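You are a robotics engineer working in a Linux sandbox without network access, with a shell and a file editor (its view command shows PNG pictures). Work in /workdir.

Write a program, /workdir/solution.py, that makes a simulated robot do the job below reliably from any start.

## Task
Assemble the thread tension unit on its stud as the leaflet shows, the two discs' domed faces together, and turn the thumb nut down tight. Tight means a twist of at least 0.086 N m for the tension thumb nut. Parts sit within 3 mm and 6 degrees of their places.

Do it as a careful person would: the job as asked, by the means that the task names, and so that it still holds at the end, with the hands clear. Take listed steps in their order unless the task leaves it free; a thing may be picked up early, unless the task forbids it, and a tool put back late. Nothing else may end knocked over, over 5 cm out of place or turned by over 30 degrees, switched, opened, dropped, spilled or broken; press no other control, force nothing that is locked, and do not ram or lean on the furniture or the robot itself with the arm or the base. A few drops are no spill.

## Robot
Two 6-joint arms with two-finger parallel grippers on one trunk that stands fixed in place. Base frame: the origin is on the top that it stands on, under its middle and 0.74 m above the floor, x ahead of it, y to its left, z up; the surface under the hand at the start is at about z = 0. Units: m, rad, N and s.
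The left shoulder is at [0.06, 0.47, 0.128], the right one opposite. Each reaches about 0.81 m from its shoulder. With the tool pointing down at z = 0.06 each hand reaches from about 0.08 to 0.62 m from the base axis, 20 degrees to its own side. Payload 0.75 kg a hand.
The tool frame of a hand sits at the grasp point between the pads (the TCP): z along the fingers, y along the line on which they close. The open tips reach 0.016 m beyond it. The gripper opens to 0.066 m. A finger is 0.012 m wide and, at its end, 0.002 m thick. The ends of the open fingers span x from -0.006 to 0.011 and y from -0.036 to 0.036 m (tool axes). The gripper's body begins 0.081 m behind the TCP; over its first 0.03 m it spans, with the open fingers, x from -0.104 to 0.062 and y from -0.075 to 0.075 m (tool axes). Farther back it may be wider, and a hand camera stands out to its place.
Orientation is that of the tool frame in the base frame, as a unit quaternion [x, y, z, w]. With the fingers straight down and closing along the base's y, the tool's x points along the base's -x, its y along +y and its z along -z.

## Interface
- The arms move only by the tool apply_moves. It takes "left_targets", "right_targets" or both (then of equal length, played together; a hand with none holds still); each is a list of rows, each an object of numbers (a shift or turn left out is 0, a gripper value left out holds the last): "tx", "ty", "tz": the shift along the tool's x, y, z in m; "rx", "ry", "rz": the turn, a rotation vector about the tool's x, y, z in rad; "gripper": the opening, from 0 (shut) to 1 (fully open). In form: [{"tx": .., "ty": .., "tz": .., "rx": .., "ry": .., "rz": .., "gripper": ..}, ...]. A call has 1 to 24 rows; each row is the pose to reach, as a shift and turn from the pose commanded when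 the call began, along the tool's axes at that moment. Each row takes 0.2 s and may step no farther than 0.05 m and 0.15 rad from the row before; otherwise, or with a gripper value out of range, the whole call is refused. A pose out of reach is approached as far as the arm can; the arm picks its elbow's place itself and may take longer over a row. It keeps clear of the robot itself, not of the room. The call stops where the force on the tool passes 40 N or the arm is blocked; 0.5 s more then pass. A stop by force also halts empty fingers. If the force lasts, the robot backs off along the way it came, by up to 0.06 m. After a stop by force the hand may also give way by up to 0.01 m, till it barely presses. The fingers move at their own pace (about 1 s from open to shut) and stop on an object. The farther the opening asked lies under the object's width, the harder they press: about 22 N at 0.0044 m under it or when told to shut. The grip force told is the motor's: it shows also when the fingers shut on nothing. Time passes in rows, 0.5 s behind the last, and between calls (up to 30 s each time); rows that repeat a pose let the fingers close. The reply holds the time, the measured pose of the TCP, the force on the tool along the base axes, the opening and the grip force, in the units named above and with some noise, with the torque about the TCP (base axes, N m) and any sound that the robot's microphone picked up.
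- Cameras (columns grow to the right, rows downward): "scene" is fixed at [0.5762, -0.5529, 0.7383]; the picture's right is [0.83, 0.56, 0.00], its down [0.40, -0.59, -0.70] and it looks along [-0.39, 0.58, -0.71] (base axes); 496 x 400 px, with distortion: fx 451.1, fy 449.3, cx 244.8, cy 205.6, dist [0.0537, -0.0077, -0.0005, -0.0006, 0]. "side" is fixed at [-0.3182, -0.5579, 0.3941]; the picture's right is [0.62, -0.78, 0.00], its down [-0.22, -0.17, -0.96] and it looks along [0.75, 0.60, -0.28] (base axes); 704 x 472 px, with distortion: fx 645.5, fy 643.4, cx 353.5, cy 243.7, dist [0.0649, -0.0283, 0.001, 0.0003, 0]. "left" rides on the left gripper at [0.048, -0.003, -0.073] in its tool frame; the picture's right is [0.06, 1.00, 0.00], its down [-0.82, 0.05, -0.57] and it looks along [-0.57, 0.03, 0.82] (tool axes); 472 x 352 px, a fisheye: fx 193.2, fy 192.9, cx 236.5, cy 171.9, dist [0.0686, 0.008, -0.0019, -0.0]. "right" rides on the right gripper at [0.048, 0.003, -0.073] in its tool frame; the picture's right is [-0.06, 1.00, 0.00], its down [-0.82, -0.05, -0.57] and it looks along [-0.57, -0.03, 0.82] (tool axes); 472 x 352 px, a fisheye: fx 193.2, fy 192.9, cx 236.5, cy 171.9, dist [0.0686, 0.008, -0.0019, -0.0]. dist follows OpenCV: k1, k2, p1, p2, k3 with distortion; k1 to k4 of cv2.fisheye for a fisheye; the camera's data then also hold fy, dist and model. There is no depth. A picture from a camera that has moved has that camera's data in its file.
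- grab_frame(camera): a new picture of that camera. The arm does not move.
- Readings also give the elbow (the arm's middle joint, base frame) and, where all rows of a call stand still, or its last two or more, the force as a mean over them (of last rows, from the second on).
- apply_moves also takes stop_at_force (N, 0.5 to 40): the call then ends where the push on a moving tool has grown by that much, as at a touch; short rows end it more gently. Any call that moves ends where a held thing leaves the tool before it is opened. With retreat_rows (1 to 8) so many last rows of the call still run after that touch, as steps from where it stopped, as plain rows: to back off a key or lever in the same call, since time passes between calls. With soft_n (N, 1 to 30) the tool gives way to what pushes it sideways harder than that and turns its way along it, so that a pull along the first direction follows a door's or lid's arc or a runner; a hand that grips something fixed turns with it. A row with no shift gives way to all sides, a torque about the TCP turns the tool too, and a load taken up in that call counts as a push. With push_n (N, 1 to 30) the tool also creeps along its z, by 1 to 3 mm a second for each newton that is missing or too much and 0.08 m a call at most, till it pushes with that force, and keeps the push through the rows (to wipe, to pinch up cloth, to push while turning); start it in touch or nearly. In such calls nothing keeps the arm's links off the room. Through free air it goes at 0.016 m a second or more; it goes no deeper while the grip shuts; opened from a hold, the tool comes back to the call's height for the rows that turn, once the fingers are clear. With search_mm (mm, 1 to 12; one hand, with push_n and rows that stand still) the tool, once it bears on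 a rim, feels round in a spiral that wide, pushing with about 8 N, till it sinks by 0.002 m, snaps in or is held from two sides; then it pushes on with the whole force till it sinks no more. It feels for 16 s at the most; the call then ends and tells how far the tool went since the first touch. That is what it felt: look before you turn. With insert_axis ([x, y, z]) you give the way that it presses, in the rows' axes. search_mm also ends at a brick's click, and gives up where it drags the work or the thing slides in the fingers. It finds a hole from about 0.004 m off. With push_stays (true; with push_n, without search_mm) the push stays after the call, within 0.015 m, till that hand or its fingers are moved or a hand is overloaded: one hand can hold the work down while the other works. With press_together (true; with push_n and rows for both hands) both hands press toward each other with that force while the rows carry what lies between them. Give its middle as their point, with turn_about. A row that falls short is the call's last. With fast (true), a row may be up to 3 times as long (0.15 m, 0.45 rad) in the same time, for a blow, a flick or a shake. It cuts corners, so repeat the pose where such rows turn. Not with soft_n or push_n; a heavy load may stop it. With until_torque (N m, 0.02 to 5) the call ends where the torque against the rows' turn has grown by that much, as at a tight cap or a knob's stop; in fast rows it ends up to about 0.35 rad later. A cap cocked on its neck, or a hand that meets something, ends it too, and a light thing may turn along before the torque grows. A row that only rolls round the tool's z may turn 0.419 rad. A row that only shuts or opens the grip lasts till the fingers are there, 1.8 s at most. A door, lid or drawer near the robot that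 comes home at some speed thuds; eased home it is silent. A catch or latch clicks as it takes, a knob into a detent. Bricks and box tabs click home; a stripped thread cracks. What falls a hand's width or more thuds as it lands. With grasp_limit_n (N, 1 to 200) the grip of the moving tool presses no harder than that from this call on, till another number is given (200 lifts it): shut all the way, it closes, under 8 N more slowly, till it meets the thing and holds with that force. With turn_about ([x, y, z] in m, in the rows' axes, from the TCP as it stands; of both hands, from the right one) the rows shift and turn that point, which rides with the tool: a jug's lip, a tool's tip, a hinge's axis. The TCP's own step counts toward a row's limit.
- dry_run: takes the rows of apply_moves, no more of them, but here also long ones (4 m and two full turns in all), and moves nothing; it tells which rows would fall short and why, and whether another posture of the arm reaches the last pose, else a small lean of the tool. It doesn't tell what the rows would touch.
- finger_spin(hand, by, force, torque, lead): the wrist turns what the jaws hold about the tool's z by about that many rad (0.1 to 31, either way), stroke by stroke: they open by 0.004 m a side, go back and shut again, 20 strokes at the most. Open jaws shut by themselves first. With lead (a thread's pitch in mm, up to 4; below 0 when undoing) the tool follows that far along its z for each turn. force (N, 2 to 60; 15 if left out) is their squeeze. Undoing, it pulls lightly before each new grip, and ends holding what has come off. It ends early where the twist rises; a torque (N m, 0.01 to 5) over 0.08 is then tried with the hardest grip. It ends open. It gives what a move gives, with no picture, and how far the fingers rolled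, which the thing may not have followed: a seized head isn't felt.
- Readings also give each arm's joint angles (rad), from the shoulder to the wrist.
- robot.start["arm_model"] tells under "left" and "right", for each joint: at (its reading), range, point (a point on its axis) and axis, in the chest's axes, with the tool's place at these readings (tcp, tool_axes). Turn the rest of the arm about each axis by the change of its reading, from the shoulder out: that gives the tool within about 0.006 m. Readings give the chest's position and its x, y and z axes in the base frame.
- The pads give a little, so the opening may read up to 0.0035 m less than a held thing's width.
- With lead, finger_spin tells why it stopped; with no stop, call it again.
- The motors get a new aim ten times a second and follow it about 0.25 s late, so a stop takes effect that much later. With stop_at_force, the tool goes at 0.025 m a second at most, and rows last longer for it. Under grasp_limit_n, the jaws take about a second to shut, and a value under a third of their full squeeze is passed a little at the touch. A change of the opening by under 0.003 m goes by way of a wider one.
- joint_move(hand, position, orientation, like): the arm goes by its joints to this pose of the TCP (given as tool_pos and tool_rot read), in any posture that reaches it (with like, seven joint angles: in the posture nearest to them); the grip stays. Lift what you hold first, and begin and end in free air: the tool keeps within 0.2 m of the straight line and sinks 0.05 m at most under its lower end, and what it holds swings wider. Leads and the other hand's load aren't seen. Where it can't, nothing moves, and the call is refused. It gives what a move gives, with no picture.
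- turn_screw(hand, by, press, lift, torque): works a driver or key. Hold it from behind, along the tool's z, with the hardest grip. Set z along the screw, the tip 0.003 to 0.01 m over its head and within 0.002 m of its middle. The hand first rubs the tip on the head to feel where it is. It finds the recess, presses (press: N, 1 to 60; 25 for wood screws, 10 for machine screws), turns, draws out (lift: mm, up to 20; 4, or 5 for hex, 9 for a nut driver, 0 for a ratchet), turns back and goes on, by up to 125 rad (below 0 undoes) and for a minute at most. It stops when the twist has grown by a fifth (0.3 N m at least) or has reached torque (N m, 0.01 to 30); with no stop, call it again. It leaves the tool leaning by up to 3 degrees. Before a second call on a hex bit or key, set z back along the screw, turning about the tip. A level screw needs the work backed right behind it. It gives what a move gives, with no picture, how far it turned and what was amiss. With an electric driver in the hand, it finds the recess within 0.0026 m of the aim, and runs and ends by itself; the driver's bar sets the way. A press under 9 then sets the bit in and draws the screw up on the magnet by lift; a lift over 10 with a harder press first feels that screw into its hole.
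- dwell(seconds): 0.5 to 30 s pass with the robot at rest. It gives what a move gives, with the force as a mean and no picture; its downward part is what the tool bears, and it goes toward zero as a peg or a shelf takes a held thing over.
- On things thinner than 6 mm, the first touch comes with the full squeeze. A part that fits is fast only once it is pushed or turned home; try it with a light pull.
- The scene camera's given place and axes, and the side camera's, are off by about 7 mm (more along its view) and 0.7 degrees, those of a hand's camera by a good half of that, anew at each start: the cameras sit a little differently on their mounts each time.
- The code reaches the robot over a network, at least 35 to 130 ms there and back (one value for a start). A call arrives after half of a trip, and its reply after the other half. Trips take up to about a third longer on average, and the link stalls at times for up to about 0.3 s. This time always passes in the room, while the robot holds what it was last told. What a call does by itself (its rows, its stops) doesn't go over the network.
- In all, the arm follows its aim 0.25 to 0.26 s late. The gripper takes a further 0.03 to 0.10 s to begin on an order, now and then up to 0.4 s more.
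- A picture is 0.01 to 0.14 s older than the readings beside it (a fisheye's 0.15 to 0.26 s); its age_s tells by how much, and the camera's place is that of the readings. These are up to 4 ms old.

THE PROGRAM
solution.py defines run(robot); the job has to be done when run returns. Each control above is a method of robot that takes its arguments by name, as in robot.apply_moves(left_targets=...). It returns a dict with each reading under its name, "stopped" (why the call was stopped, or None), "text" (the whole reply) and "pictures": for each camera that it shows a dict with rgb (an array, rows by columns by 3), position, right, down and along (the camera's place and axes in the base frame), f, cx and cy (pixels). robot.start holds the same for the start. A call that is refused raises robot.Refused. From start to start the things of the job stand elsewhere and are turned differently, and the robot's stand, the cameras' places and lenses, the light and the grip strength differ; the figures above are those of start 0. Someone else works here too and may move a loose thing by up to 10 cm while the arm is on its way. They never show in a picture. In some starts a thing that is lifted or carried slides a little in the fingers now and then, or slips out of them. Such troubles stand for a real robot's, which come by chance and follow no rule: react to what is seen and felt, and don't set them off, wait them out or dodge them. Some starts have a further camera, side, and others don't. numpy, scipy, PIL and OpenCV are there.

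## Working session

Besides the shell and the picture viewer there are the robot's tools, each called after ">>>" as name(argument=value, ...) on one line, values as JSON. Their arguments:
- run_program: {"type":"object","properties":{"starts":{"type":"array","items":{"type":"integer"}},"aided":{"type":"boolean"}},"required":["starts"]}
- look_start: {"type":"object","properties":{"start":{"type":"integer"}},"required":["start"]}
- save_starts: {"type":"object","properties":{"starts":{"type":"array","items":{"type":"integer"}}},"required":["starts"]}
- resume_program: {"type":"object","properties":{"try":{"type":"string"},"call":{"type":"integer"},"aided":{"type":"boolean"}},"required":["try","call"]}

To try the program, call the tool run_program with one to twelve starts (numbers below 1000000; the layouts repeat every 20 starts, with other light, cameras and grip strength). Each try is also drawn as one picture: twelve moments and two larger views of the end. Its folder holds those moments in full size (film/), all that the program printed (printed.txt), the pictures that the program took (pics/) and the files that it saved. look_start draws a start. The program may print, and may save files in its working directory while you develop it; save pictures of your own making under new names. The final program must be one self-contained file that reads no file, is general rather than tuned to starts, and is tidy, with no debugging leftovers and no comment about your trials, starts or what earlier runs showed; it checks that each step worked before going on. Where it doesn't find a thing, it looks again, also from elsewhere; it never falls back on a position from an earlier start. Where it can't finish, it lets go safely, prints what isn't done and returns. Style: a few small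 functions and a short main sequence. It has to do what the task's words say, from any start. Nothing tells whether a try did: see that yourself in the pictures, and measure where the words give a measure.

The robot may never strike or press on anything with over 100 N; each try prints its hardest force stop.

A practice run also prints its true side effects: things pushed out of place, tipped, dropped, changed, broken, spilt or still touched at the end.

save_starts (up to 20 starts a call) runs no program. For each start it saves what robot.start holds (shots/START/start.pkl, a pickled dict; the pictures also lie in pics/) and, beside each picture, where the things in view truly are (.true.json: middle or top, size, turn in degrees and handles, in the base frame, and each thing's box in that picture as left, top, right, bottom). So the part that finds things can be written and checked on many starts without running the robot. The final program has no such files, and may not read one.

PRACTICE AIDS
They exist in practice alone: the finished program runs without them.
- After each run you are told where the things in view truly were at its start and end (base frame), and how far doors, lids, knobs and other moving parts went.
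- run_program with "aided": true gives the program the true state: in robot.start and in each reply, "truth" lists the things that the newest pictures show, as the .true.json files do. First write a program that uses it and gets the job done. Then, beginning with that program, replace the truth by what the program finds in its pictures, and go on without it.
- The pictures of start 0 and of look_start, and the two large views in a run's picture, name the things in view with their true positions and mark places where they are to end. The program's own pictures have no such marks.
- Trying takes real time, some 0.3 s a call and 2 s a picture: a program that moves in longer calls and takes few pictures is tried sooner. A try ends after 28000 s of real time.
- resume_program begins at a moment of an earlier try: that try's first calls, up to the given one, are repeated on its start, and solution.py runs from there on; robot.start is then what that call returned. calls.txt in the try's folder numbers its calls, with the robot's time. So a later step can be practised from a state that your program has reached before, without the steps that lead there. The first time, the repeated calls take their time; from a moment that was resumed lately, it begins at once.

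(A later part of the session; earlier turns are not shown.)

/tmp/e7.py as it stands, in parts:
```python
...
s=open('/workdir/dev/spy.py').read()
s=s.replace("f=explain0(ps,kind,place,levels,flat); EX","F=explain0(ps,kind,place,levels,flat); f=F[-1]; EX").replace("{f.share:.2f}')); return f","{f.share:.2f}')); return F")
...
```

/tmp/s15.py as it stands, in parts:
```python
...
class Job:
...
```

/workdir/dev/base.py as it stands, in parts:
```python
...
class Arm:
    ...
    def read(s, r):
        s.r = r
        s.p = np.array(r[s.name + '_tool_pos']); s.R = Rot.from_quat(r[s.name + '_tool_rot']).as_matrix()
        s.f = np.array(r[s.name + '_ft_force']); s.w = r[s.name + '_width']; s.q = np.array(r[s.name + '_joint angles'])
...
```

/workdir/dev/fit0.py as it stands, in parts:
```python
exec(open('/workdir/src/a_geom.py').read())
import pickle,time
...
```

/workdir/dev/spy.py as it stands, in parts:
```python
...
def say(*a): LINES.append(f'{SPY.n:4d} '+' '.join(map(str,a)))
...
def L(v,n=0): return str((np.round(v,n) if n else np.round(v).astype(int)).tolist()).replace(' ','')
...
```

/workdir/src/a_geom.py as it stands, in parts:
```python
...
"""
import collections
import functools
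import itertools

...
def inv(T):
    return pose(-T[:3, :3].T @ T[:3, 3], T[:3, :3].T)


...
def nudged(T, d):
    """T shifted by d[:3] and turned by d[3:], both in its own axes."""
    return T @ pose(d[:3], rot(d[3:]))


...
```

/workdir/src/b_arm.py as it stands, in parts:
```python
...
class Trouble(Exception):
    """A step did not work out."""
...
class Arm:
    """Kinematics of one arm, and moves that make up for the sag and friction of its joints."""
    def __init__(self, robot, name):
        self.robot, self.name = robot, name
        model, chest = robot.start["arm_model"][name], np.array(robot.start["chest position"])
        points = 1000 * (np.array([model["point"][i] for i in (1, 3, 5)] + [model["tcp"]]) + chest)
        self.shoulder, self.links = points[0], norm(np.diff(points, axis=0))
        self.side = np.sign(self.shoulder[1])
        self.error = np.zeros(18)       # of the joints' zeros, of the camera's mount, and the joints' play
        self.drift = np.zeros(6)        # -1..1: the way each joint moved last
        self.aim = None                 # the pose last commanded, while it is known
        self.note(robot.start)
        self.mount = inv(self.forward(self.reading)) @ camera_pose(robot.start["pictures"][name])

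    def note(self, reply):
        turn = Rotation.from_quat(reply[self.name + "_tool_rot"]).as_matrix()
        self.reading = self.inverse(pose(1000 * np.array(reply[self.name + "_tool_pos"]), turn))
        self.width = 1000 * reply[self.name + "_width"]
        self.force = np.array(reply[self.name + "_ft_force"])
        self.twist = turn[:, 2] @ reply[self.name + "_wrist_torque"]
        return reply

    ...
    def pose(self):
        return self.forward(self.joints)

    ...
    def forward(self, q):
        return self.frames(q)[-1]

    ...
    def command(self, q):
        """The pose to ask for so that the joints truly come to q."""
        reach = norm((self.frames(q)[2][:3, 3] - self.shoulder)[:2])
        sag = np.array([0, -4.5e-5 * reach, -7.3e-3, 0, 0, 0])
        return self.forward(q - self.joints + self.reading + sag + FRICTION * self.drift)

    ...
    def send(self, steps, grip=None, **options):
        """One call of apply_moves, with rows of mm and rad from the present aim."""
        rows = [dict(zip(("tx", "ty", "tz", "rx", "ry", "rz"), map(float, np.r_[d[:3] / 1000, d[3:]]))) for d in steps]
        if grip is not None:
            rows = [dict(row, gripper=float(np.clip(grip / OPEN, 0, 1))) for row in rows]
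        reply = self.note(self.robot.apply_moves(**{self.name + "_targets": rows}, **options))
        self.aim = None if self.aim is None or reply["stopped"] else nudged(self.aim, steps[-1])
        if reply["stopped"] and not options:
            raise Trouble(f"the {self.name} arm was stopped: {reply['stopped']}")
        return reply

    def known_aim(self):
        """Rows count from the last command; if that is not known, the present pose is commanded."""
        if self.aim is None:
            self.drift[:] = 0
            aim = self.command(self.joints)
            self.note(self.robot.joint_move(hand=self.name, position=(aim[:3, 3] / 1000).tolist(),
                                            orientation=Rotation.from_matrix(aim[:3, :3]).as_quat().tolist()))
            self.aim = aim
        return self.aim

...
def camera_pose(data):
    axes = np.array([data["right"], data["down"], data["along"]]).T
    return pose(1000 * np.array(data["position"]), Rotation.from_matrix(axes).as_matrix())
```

```bash
cd /workdir; cat src/i_hands.py
```

```text
# ---------------------------------------------------------------- handling the parts

DEPTH = 4.5                 # how far behind the tips a thing is best held
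TOP_UP = -0.3               # a part whose z has less than this along the fingers can be set down upright


def grasp(grip, turn, lean):
    """The tool in a thing's axes, as it holds it at grip."""
    return pose((grip.x, 0, grip.z)) @ spin(Z, turn) @ spin(Y, 180 + lean) @ pose(Z * DEPTH - PAD)


def upright(held):
    """Whether a part, held so in the tool's axes, has its top toward the hand."""
    return held[2, 2] < -0.65


def ways(kind, leans):
    """The grips of a kind with their turns, and those of the leans that they allow."""
    return [(grip, turn, lean) for grip in kind.grips for turn in grip.turns for lean in leans if abs(lean) >= grip.lean]


def hidden(kind, grip, turn):
    """0 to 1: how far the hole for the pin points away from the hand's camera."""
    return kind.keyed * abs(180 * (grip.x < PIN) - abs(turn)) / 180


def opening(grip):
    return grip.width + 11


def wide(part):
    """The opening at which the fingers pass all that is on the stud."""
    return max(42, 2 * round(part.kind.radius) + 10)


class Hands(Bench):
    """Takes the parts up, and sees to it that they are held the right way."""

    def holding(self, arm, held, height, turn, most=16):
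        """The tool as it holds a part on the stud's axis; both lean by up to most degrees if the reach demands it."""
        goal = self.on_stud(height, turn)
        return arm.leant(goal @ inv(held), goal[:3, 3], most)

    def plan_fit(self, arm, part, held, most=16, roll=3.0):
        """For a part held so in the tool's axes: its turn on the stud, and the height at which to let it go."""
        kind, options = part.kind, []
        if not upright(held) or kind.keyed and self.comfort(arm) < min(self.comfort(self.other(arm)), 0):
            return None
        low = kind.seat + max(5 - apply(inv(held), fingers(OPEN).corners)[:, 2].min(), 2)
        for turn in (0,) if kind.keyed else range(0, 360, 10):
            top, seat = (self.holding(arm, held, height, turn, most) for height in (STUD_TOP + 8, low))
            if arm.reaches(top) and arm.reaches(seat) and abs(arm.inverse(top)[5]) < roll:
                cost = abs(arm.inverse(top)[5]) + 2 * abs(seat[:3, 1] @ self.block.pose[:3, 0])
                options.append((cost + tilt(inv(self.block.pose) @ top @ held), turn))
        for (_, turn), height in itertools.product(sorted(options)[:3], low + np.arange(0, 1 if kind.keyed else 40, 5)):
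            if self.clearance(hand(wide(part)), self.holding(arm, held, height, turn, most), part) > 2.5:
                return turn, height
        return None

    def can_fit(self, arm, part, held, grip):
        """As plan_fit, for the best grip, and with something in reserve for a part that swings."""
        return grip is part.kind.grips[0] and self.plan_fit(arm, part, held, 10 * part.kind.keyed, 2.75)

    def can_set_upright(self, _arm, _part, held, _grip):
        return held[2, 2] < TOP_UP

    def grasps(self, part, lying):
        """Each arm, grip and tool pose by which the part can be taken as it is lying, the easiest first."""
        options, floor = [], self.levels(lying[:3, 3])[0]
        for grip, turn, lean in ways(part.kind, range(-180, 180, 10)):
            T = lying @ grasp(grip, turn, lean)
            sunk = -self.headroom(T, opening(grip), floor) if T[2, 2] < -0.6 else 99
            if sunk * -T[2, 2] < DEPTH - 0.2 > sunk - 2:
                T = raised(T, max(sunk + min(0.7, 2 * grip.z - 3.3), 0))       # on a thin thing the tips touch down
                cost = tilt(T @ spin(X, 180)) + 60 * part.kind.grips.index(grip) + 60 * hidden(part.kind, grip, turn)
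                cost += 60 * sum(norm(offset(T, miss)[3:]) < 0.5 for miss in part.misses)
                options += [(cost + 6 * abs(arm.inverse(T)[5]) + norm(T[:3, 3] - arm.shoulder) / 10, arm, grip, T)
                            for arm in self.arms if arm.reaches(T, 0.05) and arm.reaches(T @ pose(-30 * Z), 0.05)]
        return [option[1:] for option in sorted(options, key=lambda option: option[0])]

    def plan_pick(self, part, lying, tests, margins=(2, -2)):
        """The easiest of the grasps that is clear of other things and passes the first test that any of them passes."""
        grasps = self.grasps(part, lying)
        for margin, test in itertools.product(margins, tests):
            failed = set()
            for arm, grip, T in grasps:
                held = inv(T) @ lying
                alike = arm, grip, *held[:3, 0 if part.kind.keyed else 2].round(2), held[0, 2].round(2)
                gaps = (self.clearance(hand(opening(grip)), T @ pose(-back * Z), part) for back in (0, 30))
                if alike not in failed and all(gap > margin for gap in gaps):
                    if test(arm, part, held, grip):
                        return arm, grip, inv(held)
                    failed.add(alike)
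        return None

    def pick(self, part):
        """Take the part up: if possible so that the same hand can fit it, else to be set down or handed over."""
        loose = not part.holder
        lying = settled(part.kind.shape, part.pose, self.levels(part.middle)) if loose else part.pose
        plan = self.plan_pick(part, lying, [self.can_fit, self.can_set_upright, self.plan_handover])
        if not plan:
            self.lose(part, "cannot be taken up as it lies")
        arm, grip, relative = plan
        self.travel(arm, part.pose @ relative @ pose(-30 * Z), opening(grip))
        self.close_on(arm, part, relative, grip)
        if loose:
            self.vacant.append(part.middle)
            arm.go(arm.aloft(raised(arm.pose, 25), 0), step=6)

    def close_on(self, arm, part, relative, grip):
        """From nearby, put the fingers around the part, shut them and see that they hold it."""
        if not any(self.find_again(arm, part, doubt) for doubt in (3, 6)):
            self.miss(part, "is not where it was")
        for back, tolerance, doubt in ((8, 2.0, 1), (0, 0.8, 0)):
            arm.arrive(part.pose @ relative @ pose(-back * Z), tolerance)
            self.find_again(arm, part, doubt)
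        before = part.pose
        arm.grip(0, grasp_limit_n=200)
        if abs(arm.width - grip.width + 0.5) > 2.2 + len(part.misses):
            part.misses.append(arm.pose)
            arm.grip(opening(grip))
            arm.go(arm.aloft(arm.pose @ pose(-30 * Z), 0), step=10)
            self.miss(part, "is not in the fingers")
        part.grip = grip
        self.hold(arm, part, before)

    def miss(self, part, how):
        """A loose part has to be searched for anew; any other gets another look where it is."""
        if part.holder:
            raise Trouble(f"the {part.kind.name} {how}")
        self.lose(part, how)

    def find_again(self, arm, part, doubt):
        self.map.loosen(part, doubt * sigmas(0.5, 0.3, 0.1, 1))
        picture = self.look(arm)
        return self.map.see(picture, part) if part.holder else picture.seen.get(part)

    def hold(self, arm, part, T):
        """Note that the part is about at T, midway between the pads."""
        aside = apply(inv(arm.pose) @ T, (part.grip.x, 0, part.grip.z))[1]
        self.map.put(part, pose(-aside * arm.pose[:3, 1]) @ T, sigmas(0.5, 0.5, 1.5, 2), arm)

    def swung(self, arm, part, swing, roll=0):
        """The held part's pose after a swing about the line between the pads, and a roll in its own plane."""
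        held = pose((part.grip.x, 0, part.grip.z))
        pivot = pose((part.pose @ held)[:3, 3], arm.pose[:3, :3])
        return pivot @ spin(Y, swing) @ inv(pivot) @ part.pose @ held @ spin(Z, roll) @ inv(held)

    def let_go(self, arm, part):
        """Open the fingers; a part that is in line with the stud is expected to slide down on it."""
        arm.grip(wide(part))
        if norm(offset(self.block.pose, part.pose)[:2]) < 15:
            self.expect_on_stud(part)
            self.map.loosen(self.block, sigmas(0.7, 0, 0, 0.7))
            self.rise(arm)
        else:
            part.forget()

    def check_grip(self, arm, part, touched=False):
        """Look how the part sits in the fingers: it may have slid, swung or rolled."""
        def fit(T, doubt):
            found = picture.fit(part.kind.shape, inv(picture.camera) @ T, np.diag(doubt ** 2))
            return found._replace(pose=picture.camera @ found.pose)

        picture = self.look(arm)
        if arm.width < part.grip.width - 4.5:
            self.let_go(arm, part)
            self.miss(part, "has slipped out of the fingers")
        same = fit(part.pose, sigmas(0.6, 0.4, 2, 2))
        if touched or same.share < 0.6:
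            rolls = (0, 8, -8, 16, -16, 24, -24) if part.kind.keyed and (same.share < 0.6 or not part.grip.x) else (0,)
            guesses = [self.swung(arm, part, swing, roll) for swing in range(-72, 73, 6) for roll in rolls]
            guesses = [part.pose] + likeliest([picture], part.kind.shape, guesses, 5, 6)
            fits = [fit(T, sigmas(0.8, 2.5, 3, 3)) for T in guesses]
            other = max(fits, key=lambda fit: fit.score - 7 * norm(offset(part.pose, fit.pose)[3:]))
            if other.score > same.score + 0.15 * abs(same.score) + 3 and other.share > 0.5:
                self.hold(arm, part, other.pose)
        self.map.loosen(part, sigmas(0.1, 0.15, 0.5, 1))
        self.map.sway(part, self.swung(arm, part, 3 if touched else 1))
        self.map.see(picture, part)
        return picture

    def meetings(self, giver):
        """Poses in which a hand can hold something out to the other."""
        poses = [aimed(pose((290, 0, 230)), axis) @ spin(Z, turn)
                 for axis in AXES if axis[1] * giver.side < -0.2 for turn in range(0, 360, 30)]
        return [T for T in poses if giver.reaches(T, 0.2) and giver.reaches(T @ pose(-70 * Z))]

    def plan_handover(self, giver, part, held, holds):
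        """Where the giver holds the part out, and the grip and the grasp by which the other hand can take it and fit it."""
        taker, meetings, options = self.other(giver), self.meetings(giver), []
        for grip, turn, lean in ways(part.kind, (0, 15, -15, 30, -30)):
            relative = grasp(grip, turn, lean)
            T = held @ relative
            gaps = (hand(holds.width).gap(hand(width), T) for width in (grip.width, opening(grip)))
            if T[2, 2] < 0.5 and (gap := min(gaps)) > 1.4:
                cost = abs(lean) / 10 - min(gap, 6) - inv(T)[0, 2] + 3 * hidden(part.kind, grip, turn)
                options.append((cost, grip, relative))
        for _, grip, relative in sorted(options, key=lambda option: option[0])[:40]:
            if self.plan_fit(taker, part, inv(relative)) or part.kind.keyed:
                def ease(T):
                    taking = T @ held @ relative
                    return min(giver.ease(T), taker.ease(taking), taker.ease(taking @ pose(-110 * Z)) + 0.1,
                               -taking[1, 2] * taker.side)
                best = max(meetings, key=ease)
                if ease(best) > 0.2:
                    return best, grip, relative
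        return None

    def hand_over(self, giver, part, meeting, grip, relative):
        taker, holds = self.other(giver), part.grip
        self.travel(giver, meeting)
        self.check_grip(giver, part)
        taker.go(part.pose @ relative @ pose(-110 * Z), part.pose @ relative @ pose(-35 * Z), grip=opening(grip))
        try:
            self.close_on(taker, part, relative, grip)
            giver.grip(opening(holds))
        finally:
            leaving = giver if part.holder is taker else taker
            leaving.go(leaving.pose @ pose(-30 * Z), leaving.pose @ pose(-70 * Z), step=10)
            self.park(leaving)

    def free_places(self, arm, part):
        """Tool poses that set the held part on the felt, upright if that can be, and how it would lie then."""
        held, shape = inv(arm.pose) @ part.pose, part.kind.shape
        steep = spin(unit(np.cross(held[2, :3], -Z)), max(angle(held[2, :3], -Z) - 45, 0)) @ inv(held)
        places = sorted(GRID[::12, ::12].reshape(-1, 3), key=lambda place: norm(place - [280, 0, 0]))
        for place in places:
            if self.board.gap(place) < -20 and self.clearance(SPOT, pose(place + FELT * Z)) > 35:
                for turn in range(0, 360, 30):
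                    T = pose(place) @ spin(Z, turn) @ steep
                    T = raised(T, 1 + FELT - apply(T, np.r_[apply(held, shape.corners), hand(OPEN).corners])[:, 2].min())
                    if self.free(arm, T, opening(part.grip), 0.5):
                        yield T, resting(shape, aimed(T @ held, Z * np.sign((T @ held)[2, 2])), [FELT])

    def put_down(self, arm, part, for_good=False):
        """Set the part on a free place of the felt, where a hand can take it anew and fit it."""
        for T, lying in itertools.islice(self.free_places(arm, part), 90):
            if for_good or lying[2, 2] < 0 or self.plan_pick(part, lying, [self.can_fit], [2]):
                fall = norm(offset(T @ inv(arm.pose) @ part.pose, lying)[:3])
                self.travel(arm, arm.aloft(raised(T, 15), 0))
                arm.arrive(T, 1.5, step=3)
                arm.grip(opening(part.grip))
                self.map.put(part, lying, sigmas(2 + fall / 2, 1, 1, 3))
                return arm.go(arm.aloft(T @ pose(-40 * Z), 0), step=10)
        raise Trouble(f"there is no place to set the {part.kind.name} down")
```

```bash
cd /workdir; cat src/j_job.py; cat dev/lab4.py; cat dev/mk.sh
```

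```text
# ---------------------------------------------------------------- the job

DRAW = 44.0                 # mm by which the block may be drawn nearer
TIGHT = 0.086 + 0.02        # N m: the twist asked for, and the friction of the wrist
LOOSE = 54.0                # mm: an opening at which the fingers turn freely about the nut
STROKES = 15                # half turns that should run the nut down


class Job(Hands):
    """Builds the unit up on the stud."""

    def __init__(self, robot):
        super().__init__(robot)
        self.setbacks = Trouble, robot.Refused, np.linalg.LinAlgError
        self.drawn = False      # whether the block has been pulled nearer

    def height(self, part):
        return offset(self.block.pose, part.pose)[2]

    def over(self, part, x):
        """How high the part's hole for the stud (x = 0) or the pin lies, if it is in line with it."""
        hole = apply(inv(self.block.pose) @ part.pose, (x, 0, part.kind.eye if x else 0))
        return hole[2] if norm(hole[:2] - (x, 0)) < 3.8 else np.inf

    def sink(self, arm, part, goal, depth):
        """Centre the part over goal by the wrist, lower it by the shoulder, and wiggle it if it stays up."""
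        held, lift = inv(arm.pose) @ part.pose, np.eye(6)[1]
        for _ in range(6):
            step = (arm.steer(held, goal) - arm.joints) * (1 - lift)
            if norm(step * [0, 0, 0, 200, 200, 25]) < 0.3:
                break
            arm.play([arm.joints + step] * 2)
        drop = (arm.steer(held, goal @ pose(-depth * Z)) - arm.joints) * lift
        arm.play([arm.joints + drop * share for share in (0.2, 0.4, 0.6, 0.8, 1, 1)])
        for radius in (1.4, 2.0, 2.4):
            if offset(goal, part.pose)[2] < 1.5 - depth:
                break
            arm.wiggle(radius, 0.6)
        self.check_grip(arm, part, touched=True)

    def carry(self, arm, part, height, turn):
        return self.holding(arm, inv(arm.pose) @ part.pose, height, turn)

    def plan_again(self, arm, part):
        plan = self.plan_fit(arm, part, inv(arm.pose) @ part.pose)
        if not plan:
            raise Trouble(f"the {part.kind.name} has swung too far in the fingers")
        return plan

    def thread(self, arm, part, x):
        """Get the part over the tip of the stud (x = 0) or of the pin, feeling around if it does not go at once."""
        top, hole = (PIN_TOP, part.kind.eye) if x else (STUD_TOP, 0)
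        for shift in ((0, 0), (0, 0), (0.7, 0), (-0.7, 0), (0, 0.6), (0, -0.6), (1.3, 0), (-1.3, 0)):
            turn, _ = self.plan_again(arm, part)
            arm.arrive(self.carry(arm, part, top - hole + 6, turn), 1.5)
            self.map.loosen(self.block, sigmas(0.3, 0, 0, 0.2))
            self.check_grip(arm, part, touched=bool(x))
            if self.height(part) > top - hole + 1:
                self.sink(arm, part, pose(arm.pose[:3, :2] @ shift) @ self.on_stud(top - hole, turn), 4.5)
                if self.over(part, x) < top - 2.2 and tilt(inv(self.block.pose) @ part.pose) < 22:
                    return
            arm.go(arm.aloft(pose(self.block.pose[:3, 2] * 8) @ arm.pose, 0), step=4)
        raise Trouble(f"the {part.kind.name} does not go on")

    def lower(self, arm, part, height):
        """Slide a part that jams easily down in steps, and level it whenever it has swung."""
        for _ in range(10):
            way = min(self.height(part) - height, 10)
            if way < 2:
                break
            if tilt(inv(self.block.pose) @ part.pose) > 13:
                self.plan_again(arm, part)
                arm.go(self.carry(arm, part, self.height(part) + 1, 0), step=3)
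            self.sink(arm, part, self.on_stud(self.height(part) - way / 2), way / 2)

    def fit(self, arm, part, turn):
        """Put the part on the stud, and a keyed one on the pin too; the nut is left on the stud's tip."""
        if self.over(part, 0) > STUD_TOP - 2:
            self.travel(arm, arm.aloft(self.on_stud(STUD_TOP + 35, turn) @ inv(part.pose) @ arm.pose, 0))
            self.map.loosen(self.block, sigmas(0.5, 0, 0, 0.5))
            self.check_block(self.check_grip(arm, part))
            self.thread(arm, part, 0)
        if part.kind.keyed:
            self.lower(arm, part, PIN_TOP - part.kind.eye + 8)
            self.thread(arm, part, PIN)
        turn, release = self.plan_again(arm, part)
        if part.kind.keyed:
            self.lower(arm, part, release)
        elif part.kind is not NUT:
            arm.go(self.carry(arm, part, release, turn), step=3)
        self.let_go(arm, part)

    def seated(self, part):
        """Look from two sides whether the part has come down to its seat; if not, note where it hangs."""
        kind, arm = part.kind, min(self.arms, key=lambda arm: norm(arm.pose[:3, 3] - part.middle))
        pictures = [self.look_at(arm, part.middle, 115, turn, -25) for turn in (-50, 50)]
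        self.check_block(*pictures)
        heights = np.arange(kind.seat, PIN_TOP + 6 if kind.keyed else STUD_TOP + 2, 3)
        slants = list(itertools.product(range(-45, 46, 9), range(-24, 25, 12))) if kind.keyed else [(0, 0)]
        guesses = [self.on_stud(height, turn) @ spin(Y, tip) for height in heights for turn, tip in slants]
        seat = fit_all(pictures, kind.shape, self.on_stud(kind.seat), sigmas(0.3, 0.5, 1, 1))
        best = fit_likeliest(pictures, kind.shape, guesses, 1, 4, sigmas(1, 1.5, 5, 4))[-1]
        limits = [4, 4, 4, 0.2, 0.2, 0.17 if kind.keyed else np.inf]
        astray = any(np.abs(offset(self.on_stud(kind.seat), best.pose)) > limits)
        if not (astray and best.share > 0.5 and best.score > max(seat.score, 6) + 6):
            self.expect_on_stud(part)
            # The lower disc has the outline of the guard under it, so only its colour tells that it is there.
            if has_colour(pictures, part) if kind is LOWER_DISC else seat.share > 0.45:
                return True
            tip = apply(self.block.pose, STUD_TOP * Z)
            best = explain(pictures, kind, tip, [tip[2] - 8], flat=False)[-1]
            if best.share < 0.6:
                self.lose(part, "is not on the stud")
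        self.map.put(part, best.pose, sigmas(1, 1.5, 4, 3), self.block)
        return False

    def advance(self, part):
        """Take the next step with the part; true once it is in its place."""
        if not part.known:
            self.find(part)
        elif part.holder in self.arms:
            self.bring(part.holder, part)
        elif part.holder and part.kind is NUT:
            self.seated(part)
            return self.tighten(part)
        elif part.holder and self.seated(part):
            return True
        else:
            self.pick(part)
        return False

    def bring(self, arm, part):
        """Fit the held part if this hand can; if not, set it down to take it anew, or pass it to the other hand."""
        self.check_grip(arm, part)
        held = inv(arm.pose) @ part.pose
        if plan := self.plan_fit(arm, part, held):
            self.fit(arm, part, plan[0])
        elif held[2, 2] >= TOP_UP and (plan := self.plan_handover(arm, part, held, part.grip)):
            self.hand_over(arm, part, *plan)
        else:
            self.put_down(arm, part)

    def persist(self, step, *arguments):
        """Repeat step until it reports success; a few troubles on the way are borne."""
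        troubles = 0
        for _ in range(40):
            try:
                if step(*arguments):
                    return
            except self.setbacks as trouble:
                troubles += 1
                if troubles == 8 or isinstance(trouble, Impasse):
                    raise
                print(f"Trying again: {trouble}.")
        raise Trouble("there is no headway")

    def prepare(self):
        """Find the block, and have it within reach; true once that is done."""
        if not self.block.known:
            self.survey()
        elif self.drawn or max(map(self.comfort, self.arms)) > 0:
            return True
        else:
            self.draw_near()
        return False

    def draw_near(self):
        """Turning the nut takes a hand that stands upright over it; if none reaches, pull the block by its stud."""
        def merit(option):
            arm, shift = option
            ease = arm.ease(pose(shift) @ self.at_stud(arm, STUD_TOP))
            room = self.clearance(BLOCK.shape, pose(shift) @ self.block.pose, self.block)
            return 400 * min(ease, 0.06) + min(room, 8) - norm(shift) / 20 + arm.side

        shifts = [apply(spin(Z, turn), X * length) for length in np.arange(20, DRAW + 1, 6) for turn in range(90, 271, 10)]
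        arm, shift = max(itertools.product(self.arms, shifts), key=merit)
        T = min((self.at_stud(arm, 42, roll) for roll in np.arange(-2.6, 2.7, 0.1)), key=lambda T: abs(T[:3, 0] @ shift))
        self.travel(arm, arm.aloft(raised(T, STUD_TOP - 25), 0), 20)
        self.look(arm)
        arm.go(arm.leant(T, apply(T, PAD)), step=8)
        arm.grip(0, grasp_limit_n=15)
        start, self.drawn = arm.pose, True
        for pull in range(20, 80, 2):
            arm.go(pose(unit(shift) * pull) @ start, step=6)
            if norm(arm.pose[:3, 3] - start[:3, 3]) > norm(shift) - 2.5:
                break
        arm.go(arm.pose)
        arm.grip(20)
        self.map.put(self.block, pose((arm.pose - start)[:3, 3] * [1, 1, 0]) @ self.block.pose, sigmas(3, 0.1, 0.1, 10))
        self.check_block(self.look_at(arm, self.block.middle - 20 * Z, 200))

    def nut_height(self, arm, nut):
        self.map.loosen(self.block, sigmas(0.8, 0, 0, 1))
        self.map.loosen(nut, sigmas(0.1, 1, 0.1, 0))
        picture = self.look(arm)
        self.check_block(picture)
        self.map.see(picture, nut)
        return self.height(nut)

    def grip_nut(self, arm, height, force):
        arm.arrive(self.at_stud(arm, height + 6, -1.5), 1.0)
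        arm.go(arm.pose)        # takes the strain off the joints, which would else creep on while the hand rolls
        arm.grip(0, grasp_limit_n=force)
        if arm.width < 18:
            arm.grip(LOOSE)
            raise Trouble("the thumb nut is not between the fingers")

    def stroke(self, arm, height):
        """Turn the nut by half a turn with a light grip; true if it met with resistance."""
        self.grip_nut(arm, height, 6)
        stopped = arm.roll(until_torque=0.05)["stopped"]
        arm.known_aim()
        arm.grip(LOOSE)
        arm.send([np.r_[0, 0, 0, 0, 0, (-1.5 - arm.reading[5]) * min(row / 9, 1)] for row in range(1, 13)])
        return bool(stopped)

    def wrench(self, arm):
        """Turn the nut a little with the hardest grip; gives the twist that it stood."""
        self.grip_nut(arm, NUT.seat, 200)
        twists = []
        for _ in range(3):
            arm.send([np.r_[0, 0, 0, 0, 0, turn] for turn in (0.05, 0.1, 0.1, 0.1, 0.1)])
            twists.append(-arm.twist)
        arm.grip(LOOSE)
        return np.mean(twists[1:])

    def tighten(self, nut):
        """Run the nut down, then turn it on until it has stood the twist four times, or twice with some to spare."""
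        arm, start, resists, proof = max(self.arms, key=self.comfort), self.block.pose, False, 0
        self.travel(arm, arm.aloft(self.at_stud(arm, STUD_TOP + 25, -1.5), 0), LOOSE)
        self.map.loosen(nut, sigmas(0, 4, 0, 0))
        for count in range(40):
            height, overdue = self.nut_height(arm, nut), count > STROKES
            if angle(start[:3, 0], self.block.pose[:3, 0]) > 13:
                raise Impasse("the block turns along with the thumb nut")
            # A light grip may slip on the nut without a sign, so an overdue nut is tried with the hard grip.
            if (resists or overdue and count % 3 == 0) and height < NUT.seat + (4.5 if overdue else 3):
                twist = self.wrench(arm)
                resists, proof = twist > TIGHT / 2, proof + (twist > TIGHT) + (twist > TIGHT + 0.025)
                if proof >= 4:
                    return True
            else:
                resists = self.stroke(arm, height)
        raise Trouble("the thumb nut does not come tight")

    def withdraw(self):
        """Set down what is still held, and take the hands away."""
        held = [part for part in self.parts if part.holder in self.arms]
        steps = [functools.partial(self.put_down, part.holder, part, for_good=True) for part in held]
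        for step in steps + [functools.partial(self.park, arm) for arm in self.arms]:
            try:
                step()
            except self.setbacks as trouble:
                print(f"While withdrawing: {trouble}.")


def run(robot):
    job = Job(robot)
    todo = list(job.parts)
    try:
        job.persist(job.prepare)
        while todo:
            job.persist(job.advance, todo[0])
            todo.pop(0)
        print("The tension unit is assembled and the thumb nut is tight.")
    except job.setbacks as trouble:
        print(f"Giving up, as {trouble}. Not done: {', '.join(part.kind.name for part in todo)}.")
    finally:
        job.withdraw()

# practice only: take the beehive up again and again, carry it, and note forces and slides
CAP[:]=[400,640]
FS=[]; DZ=[0]; SQ=[200]
send0=Arm.send
def send(A,steps,grip=None,**o):
    if o.get('grasp_limit_n'): o['grasp_limit_n']=SQ[0]
    z=apply(A.pose,PAD)[2]; f=A.force[2]
    r=send0(A,steps,grip,**o)
    if 'grasp_limit_n' in o: FS.append(f'F{f:.0f}>{A.force[2]:.0f} up{apply(A.pose,PAD)[2]-z:.1f} w{A.width:.1f}'+(' STOP' if r['stopped'] else ''))
    return r
Arm.send=send
close0=Job.close_on
Job.close_on=lambda J,A,p,rel,g:close0(J,A,p,raised(rel,DZ[0]),g)
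def run0(robot):
    J=Job(robot); J.persist(J.prepare); p=J.parts[6]
    class Ready(BaseException): pass
    def fit(J,A,p,turn): raise Ready(A,turn)
    Job.fit=fit
    for k in range(ND):
        DZ[0],SQ[0]=VAR[k%len(VAR)]; FS.clear(); p.misses.clear()
        try: J.persist(J.advance,p); return
        except Ready as r: A,turn=r.args
        except Trouble: return
        h=(inv(A.pose)@p.pose)[2,3]; ws=[]; out=''
        try:
            home=A.aloft(A.pose,45)
            J.travel(A,A.aloft(pose((0,60*A.side,0))@home@spin(Z,-50*np.sign(A.reading[5])),150)); ws.append(A.width)
            J.put_down(A,p,True)
        except Trouble as e: out='OUT '+str(e)[26:80]
        say('RES',DZ[0],SQ[0],A.name[0],*FS,f'h{h:.1f}',*np.round(ws,1),out)
#!/bin/bash
cd /workdir; cat src/[a-y]*.py dev/exp_head.py dev/spy.py "$@" > solution.py; python3 -m py_compile solution.py
```

```bash
cd /workdir; cp -r src src_old7; cat dev/ed.py | head -30; python3 - <<'E'
import re
p='src/b_arm.py'; s=open(p).read()
def sub(a,b,n=1):
    global s
    assert s.count(a)==n,(a,s.count(a)); s=s.replace(a,b)
sub('''        self.aim = None                 # the pose last commanded, while it is known
        self.note(robot.start)
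        self.mount = inv(self.forward(self.reading)) @ camera_pose(robot.start["pictures"][name])
''','''        self.note(robot.start)
        self.aim = self.forward(self.reading)       # the pose last commanded
        self.sure = False                           # whether that is more than an estimate
        self.mount = inv(self.aim) @ camera_pose(robot.start["pictures"][name])
''')
sub('''        self.aim = None if self.aim is None or reply["stopped"] else nudged(self.aim, steps[-1])
        if reply["stopped"] and not options:
            raise Trouble(f"the {self.name} arm was stopped: {reply['stopped']}")
''','''        self.aim = nudged(self.aim, steps[-1])
        if reply["stopped"]:
            self.aim, self.sure = self.forward(self.reading), False
            if not options:
                raise Trouble(f"the {self.name} arm was stopped: {reply['stopped']}")
''')
sub('''        """Rows count from the last command; if that is not known, the present pose is commanded."""
        if self.aim is None:
            self.drift[:] = 0
            aim = self.command(self.joints)
            self.note(self.robot.joint_move(hand=self.name, position=(aim[:3, 3] / 1000).tolist(),
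                                            orientation=Rotation.from_matrix(aim[:3, :3]).as_quat().tolist()))
            self.aim = aim
''','''        """Rows count from the last command; if that is in doubt, the present pose is commanded where the robot allows it."""
        if not self.sure:
            self.drift[:] = 0
            aim = self.command(self.joints)
            with contextlib.suppress(self.robot.Refused):
                self.note(self.robot.joint_move(hand=self.name, position=(aim[:3, 3] / 1000).tolist(),
                                                orientation=Rotation.from_matrix(aim[:3, :3]).as_quat().tolist()))
                self.aim, self.sure = aim, True
''')
sub("            self.aim = None\n","            self.sure = False\n",2)
open(p,'w').write(s)
p='src/a_geom.py'; s=open(p).read()
sub("import collections\n","import collections\nimport contextlib\n")
open(p,'w').write(s)
E
grep -n "\.aim\b\|\.sure" src/*.py dev/spy.py dev/exp_head.py; awk 'length>124' src/*.py; ls runs | tail -8; tail -25 runs/037*402*/printed.txt | cut -c1-220
```

```text
def sub(fn,a,b):
    fn='/workdir/src/'+fn; s=open(fn).read(); assert s.count(a)==1,(fn,s.count(a),a); open(fn,'w').write(s.replace(a,b))
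def between(fn,a,b,new):
    fn='/workdir/src/'+fn; s=open(fn).read(); i=s.index(a); j=s.index(b,i) if b else len(s); open(fn,'w').write(s[:i]+new+s[j:])
src/b_arm.py:32:        self.aim = self.forward(self.reading)       # the pose last commanded
src/b_arm.py:33:        self.sure = False                           # whether that is more than an estimate
src/b_arm.py:34:        self.mount = inv(self.aim) @ camera_pose(robot.start["pictures"][name])
src/b_arm.py:107:            self.send([offset(self.aim, T) for T in aims[first:first + 24]], grip)
src/b_arm.py:115:        self.aim = nudged(self.aim, steps[-1])
src/b_arm.py:117:            self.aim, self.sure = self.forward(self.reading), False
src/b_arm.py:124:        if not self.sure:
src/b_arm.py:130:                self.aim, self.sure = aim, True
src/b_arm.py:131:        return self.aim
src/b_arm.py:157:            self.sure = False
src/b_arm.py:167:                self.sure = False
src/b_arm.py:195:        q = self.inverse(self.known_aim()) + np.eye(6)[1] * press / norm(self.aim[:3, 3] - self.shoulder)
src/b_arm.py:198:        self.send([offset(self.aim, self.forward(q + swing)) for swing in (*swings, 0)])
src/b_arm.py:205:        return self.send([offset(self.aim, self.forward(q + swing)) for swing in swings[1:]], **options)
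        """Rows count from the last command; if that is in doubt, the present pose is commanded where the robot allows it."""
035_start416
035_start419
035_start426
035_start438
036_start404
036_start419
037_start402
037_start408
142 Trying again: the beehive spring has slipped out of the fingers.
236 Trying again: the beehive spring has slipped out of the fingers.
297 Trying again: the beehive spring has slipped out of the fingers.
355 Trying again: the left arm was stopped: stopped in row 5 (left hand): the held thing left 
357 Trying again: the beehive spring has slipped out of the fingers.
533 Trying again: the beehive spring has slipped out of the fingers.
632 Trying again: it found no way there; nothing moved.
634 Trying again: it found no way there; nothing moved.
636 Trying again: it found no way there; nothing moved.
638 Trying again: it found no way there; nothing moved.
640 Trying again: it found no way there; nothing moved.
641 capped
```

```bash
cd /workdir; cat dev/exp_head.py dev/spy.py; grep -h RES runs/036*/trace.txt runs/037*/trace.txt | cut -c1-150
```

```text
import pickle,time
np.set_printoptions(precision=2, suppress=True, linewidth=170)
NAMES={'tension stud block':BLOCK,'spring barrel':BARREL,'check spring':CHECK_SPRING,'thread guard':GUARD,'release washer':RELEASE_WASHER,'stop washer':STOP_WASHER,'beehive spring':BEEHIVE,'numbered dial':DIAL,'tension thumb nut':NUT}
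def truekind(t):
    if t['name']=='tension disc': return UPPER_DISC if t['tilt']>90 else LOWER_DISC
    return NAMES.get(t['name'])
def truepose(t):
    n=t['name']; T=pose(np.array(t['centre'])*1000)@spin(Z,t['yaw'])
    if t['tilt']>170 and n!='tension disc': T=T@spin(X,180)
    off={'check spring':-9.5,'thread guard':-7.5}.get(n,0)
    return T@pose((off,0,-t['size'][2]*500))
def errs(A): return np.r_[np.degrees(A.error[:6]),A.error[6:9],np.degrees(A.error[9:12])]
LOG=[]
def dump():
    pickle.dump(LOG,open('log.pkl','wb'))
def record(job,arm,reply,tag,shares=None):
    LOG.append(dict(tag=tag,arm=arm.name,pic=reply['pictures'][arm.name],reading=arm.reading.copy(),w=arm.width,truth=reply.get('truth'),error=arm.error.copy(),cam=arm.camera,tool=arm.pose,shares=shares,
      things={t.kind.name:(t.pose,getattr(t.holder,'name',None) or (t.holder and 'block')) for t in job.map.things if t.known}))
def d6(d): return np.r_[d[:3],np.degrees(d[3:])]

# instrumentation
TRUTH={}; T0=time.time()
def wrap(cls,name,after=None,before=None):
    f=getattr(cls,name)
    def g(self,*a,**k):
        if before: before(self,*a)
        r=f(self,*a,**k)
        if after: after(self,r,*a)
        return r
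    setattr(cls,name,g)
CAP=[600,1700]
class Capped(BaseException): pass
class Spy:
    def __init__(s,robot): s.r=robot; s.start=robot.start; s.Refused=robot.Refused; s.n=0
    def __getattr__(s,n):
        f=getattr(s.r,n)
        def g(**k):
            if time.process_time()>CAP[0] or s.n>CAP[1]: raise Capped()
            s.n+=1; r=f(**k)
            if n=='grab_frame':
                s.last=r; discs=[]
                for t in r.get('truth') or []:
                    if t['name']=='tension disc': discs.append(t)
                    elif truekind(t): TRUTH[truekind(t)]=t
                for t in discs: TRUTH[truekind(t)]=t
            elif r.get('stopped'):
                if 'until_torque' not in k: say('   STOP',r['stopped'][:110])
            else:
                x=[l for l in r['text'].split('\n') if l.strip() and 'joints allow' not in l and 'stops so far' not in l and not l.startswith(('time:','left_','right_','chest ','Picture','picture'))]
                if x and n!='joint_move': say('   TEXT',' | '.join(x)[:200])
            return r
        return g
SPY=None
LINES=[]
def say(*a): LINES.append(f'{SPY.n:4d} '+' '.join(map(str,a)))
def print(*a):
    import builtins; say('!!',*a); builtins.print(SPY.n,*[str(x)[:90] for x in a])
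def L(v,n=0): return str((np.round(v,n) if n else np.round(v).astype(int)).tolist()).replace(' ','')
def tr(k):
    t=TRUTH.get(k); return '' if not t else f"T{L(np.array(t['centre'])*1000)} y{t['yaw']:.0f} t{t['tilt']}"
def trel(k):
    t,b=TRUTH.get(k),TRUTH.get(BLOCK)
    if not t or not b: return ''
    B=pose(np.array(b['centre'])*1000)@spin(Z,b['yaw'])@pose((0,0,-52))
    return f"Trel{L(apply(inv(B),truepose(t)[:3,3]))} t{t['tilt']}"+(f" y{(t['yaw']-b['yaw']+180)%360-180:.0f}" if k.keyed else '')
def caller(n=3):
    import sys; f=sys._getframe(3); o=[]
    while f and len(o)<n:
        if f.f_code.co_name not in('g','<listcomp>','look_at','find_again'): o.append(f.f_code.co_name)
        f=f.f_back
    return '<'.join(o)
def yaw(T): return np.degrees(np.arctan2(T[1,0],T[0,0]))
def pz(T): return f'{L(T[:3,3])} y{yaw(T):.0f} t{tilt(T):.0f}'
def relog(J,A,tag):
    LOG[-1].update(tag=tag,cam=A.camera,tool=A.pose,things={t.kind.name:(t.pose,getattr(t.holder,'name',None) or (t.holder and 'block')) for t in J.map.things if t.known})
wrap(Job,'look',lambda J,p,A:(record(J,A,J.robot.last,caller(),{t.kind.name:f and round(float(f.share),2) for t,f in p.seen.items()}),LOG[-1].update(n=SPY.n)))
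SEEN=[None]
wrap(Map,'see',lambda M,f,p,t:SEEN.__setitem__(0,f))
def after_check(J,p,A,part,*a):
    relog(J,A,part.kind.name[:8]+' '+caller()); h=inv(A.pose)@part.pose; f=SEEN[0]
    o=f'   #{len(LOG)-1} {caller().split("<")[0]:6s} {L(h[:3,3],1)} sw{np.degrees(np.arctan2(h[0,2],-h[2,2])):.0f} s{f.share*100 if f else 0:.0f}'
    if J.block.known and norm(offset(J.block.pose,part.pose)[:2])<30:
        R=inv(J.block.pose)@part.pose; o+=f' rel{L(R[:3,3],1)} t{tilt(R):.0f}'+(f' y{yaw(R):.0f} ' if part.kind.keyed else ' ')+trel(part.kind)
    else: o+=f' w{A.width:.1f} at t{tilt(part.pose):.0f} '+tr(part.kind)
    say(o)
wrap(Job,'check_grip',after_check)
def after_go(A,r,*goals):
    m=A.pose[:3,3]-goals[-1][:3,3]
    if norm(m)>7.5: say('      miss',A.name,L(m),caller(2),'q',L(A.reading,1))
wrap(Arm,'go',after_go)
wrap(Arm,'wiggle',lambda A,r,*a:LINES.__setitem__(-1,LINES[-1]+f' ~{A.force[2]:.0f}'))
wrap(Job,'survey',lambda J,r:say('survey:',len(J.spots),'spots; block',pz(J.block.pose),tr(BLOCK),'cpu',round(time.process_time())))
wrap(Job,'draw_near',lambda J,r:say('drawn',J.block.known and pz(J.block.pose),tr(BLOCK)))
EX=[]
explain0=explain
def explain(ps,kind,place,levels,flat):
    F=explain0(ps,kind,place,levels,flat); f=F[-1]; EX.append((f.score,f'{kind.name[:5]}{"" if flat else "/"} {f.score:.0f} {f.share:.2f}')); return F
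def after_ex(J,r,spot,w):
    P=[p for p in J.parts if p.known and not p.holder and norm((p.middle-spot.place)[:2])<25]; relog(J,J.nearest(spot.place),'examine')
    say(f'  #{len(LOG)-1} exam',L(spot.place[:2]),*[f'{p.kind.name} {L(p.middle)} t{tilt(p.pose):.0f} {tr(p.kind)}' for p in P],'|',*[e[1]+';' for e in sorted(EX)[::-1][:2]]); EX.clear()
wrap(Job,'examine',after_ex)
wrap(Job,'persist',None,lambda J,s,*p:say('==',p[0].kind.name if p else '','cpu',round(time.process_time()),'real',round(time.time()-T0)))
wrap(Job,'close_on',lambda J,r,A,p,rel,g:LINES.__setitem__(-1,LINES[-1]+f' > #{len(LOG)-1} w{A.width:.1f}'),lambda J,A,p,rel,g:say(f'  pick {A.name} x{g[0]} lean {180-tilt(rel):.0f} turn {yaw(rel@spin(Y,180)):.0f} tool t{180-tilt(A.pose):.0f}'))
wrap(Job,'hand_over',None,lambda J,A,p,*a:say('  handover',A.name))
wrap(Job,'put_down',lambda J,r,A,p,*a:say('  put down',pz(p.pose)))
FA=[]
fit_all0=fit_all
def fit_all(*a):
    f=fit_all0(*a); FA.append(f); del FA[:-5]; return f
seated0=Job.seated
def seated(J,p):
    try: return seated0(J,p)
    finally:
        relog(J,[a for a in J.arms if a.name==LOG[-1]['arm']][0],'seat '+p.kind.name); s,b=FA[0],ranked(FA[1:])[-1]
        if J.block.known: say(f'  #{len(LOG)-1} SEAT {s.score:.0f} {s.share:.2f} best {b.score:.0f} {b.share:.2f}',pz(inv(J.block.pose)@b.pose),trel(p.kind),'want',p.kind.seat,tr(BLOCK))
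Job.seated=seated
wrap(Job,'nut_height',lambda J,r,A,p:(relog(J,A,'nut'),say(f'  #{len(LOG)-1} nut z {r:.1f} s{SEEN[0].share*100 if SEEN[0] else 0:.0f}',trel(NUT),'y%.0f'%TRUTH[NUT]['yaw'],tr(BLOCK))))
wrap(Job,'stroke',lambda J,r,A,h:r and say('  stop'))
wrap(Job,'wrench',lambda J,r,A:say('  twist',round(r,3)))
run0=run
def run(robot):
    global SPY
    SPY=Spy(robot); pickle.dump(robot.start,open('start.pkl','wb'))
    try: run0(SPY)
    except Capped: print('capped')
    finally: say('end cpu',round(time.process_time()),'real',round(time.time()-T0)); open('trace.txt','w').write('\n'.join(LINES)+'\n'); dump()
  85 RES 1.5 200 r F3>5 up-0.2 w19.4 h16.6 19.4 
 107 RES -1.8 200 l F9>12 up-0.2 w19.3 h14.6 19.2 
 125 RES 1.5 200 l F0>4 up-0.2 w19.0 h17.1 19.0 
 140 RES -1.8 200 l F8>9 up-0.1 w19.4 h16.4 19.3 OUT stopped in row 17 (left hand): the held thing left the
 204 RES 1.5 200 r F1>6 up-0.4 w19.4 h18.7 19.4 
 222 RES -1.8 200 r F9>10 up-0.1 w19.4 h17.8 19.4 
 234 RES 1.5 200 r F0>4 up-0.6 w19.4 h17.5 OUT  stopped in row 12 (right hand): the held thing left t
 295 RES -1.8 200 r F9>9 up-0.1 w19.3 h16.9 19.3 OUT  stopped in row 1 (right hand): the held thing left th
 415 RES 1.5 200 l F0>4 up-0.0 w18.9 F2>6 up-0.3 w19.2 h17.0 19.2 
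 433 RES -1.8 200 l F13>7 up0.0 w19.6 h15.6 19.6 
 448 RES 1.5 200 l F1>5 up-0.2 w19.3 h16.4 19.3 
 466 RES -1.8 200 l F13>9 up-0.0 w19.7 h15.7 19.7 
 482 RES 1.5 200 l F0>0 up0.0 w19.6 h16.6 19.6 
 501 RES -1.8 200 l F10>8 up0.1 w19.4 h16.2 19.4 
 516 RES 1.5 200 l F-1>0 up0.1 w19.3 h16.7 19.3 
 531 RES -1.8 200 l F12>6 up0.3 w19.3 h15.9 19.3 OUT stopped in row 5 (left hand): the held thing left the 
```

```bash
cd /workdir; python3 - <<'E'
import sys; sys.path.insert(0,'dev')
from ed import sub
sub('b_arm.py','"""Rows count from the last command; if that is in doubt, the present pose is commanded where the robot allows it."""','"""Rows count from the last command; if that is in doubt, the present pose is commanded, unless it is refused."""')
E
cat > /tmp/force.py <<'E'

# practice only: put the aim in doubt while the hands are close together
HO=[0]
ho0=Job.hand_over
def ho(J,*a):
    HO[0]=1
    try: return ho0(J,*a)
    finally: HO[0]=0
Job.hand_over=ho
arrive0=Arm.arrive
def arrive(A,goal,*a,**k):
    if HO[0] and a and a[0]==0.8:
        arrive0(A,goal,*a,**k); A.aim,A.sure=A.forward(A.reading),False; arrive0(A,goal,*a,**k)
        say('DOUBT',A.name,A.sure,L(A.pose[:3,3]-goal[:3,3],1))
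    else: arrive0(A,goal,*a,**k)
Arm.arrive=arrive
E
(cat dev/lab4.py /tmp/force.py; echo "ND=24;VAR=[(0,8),(0,200)]") > /tmp/lab.py; dev/mk.sh /tmp/lab.py; nproc
```

```text
2
```

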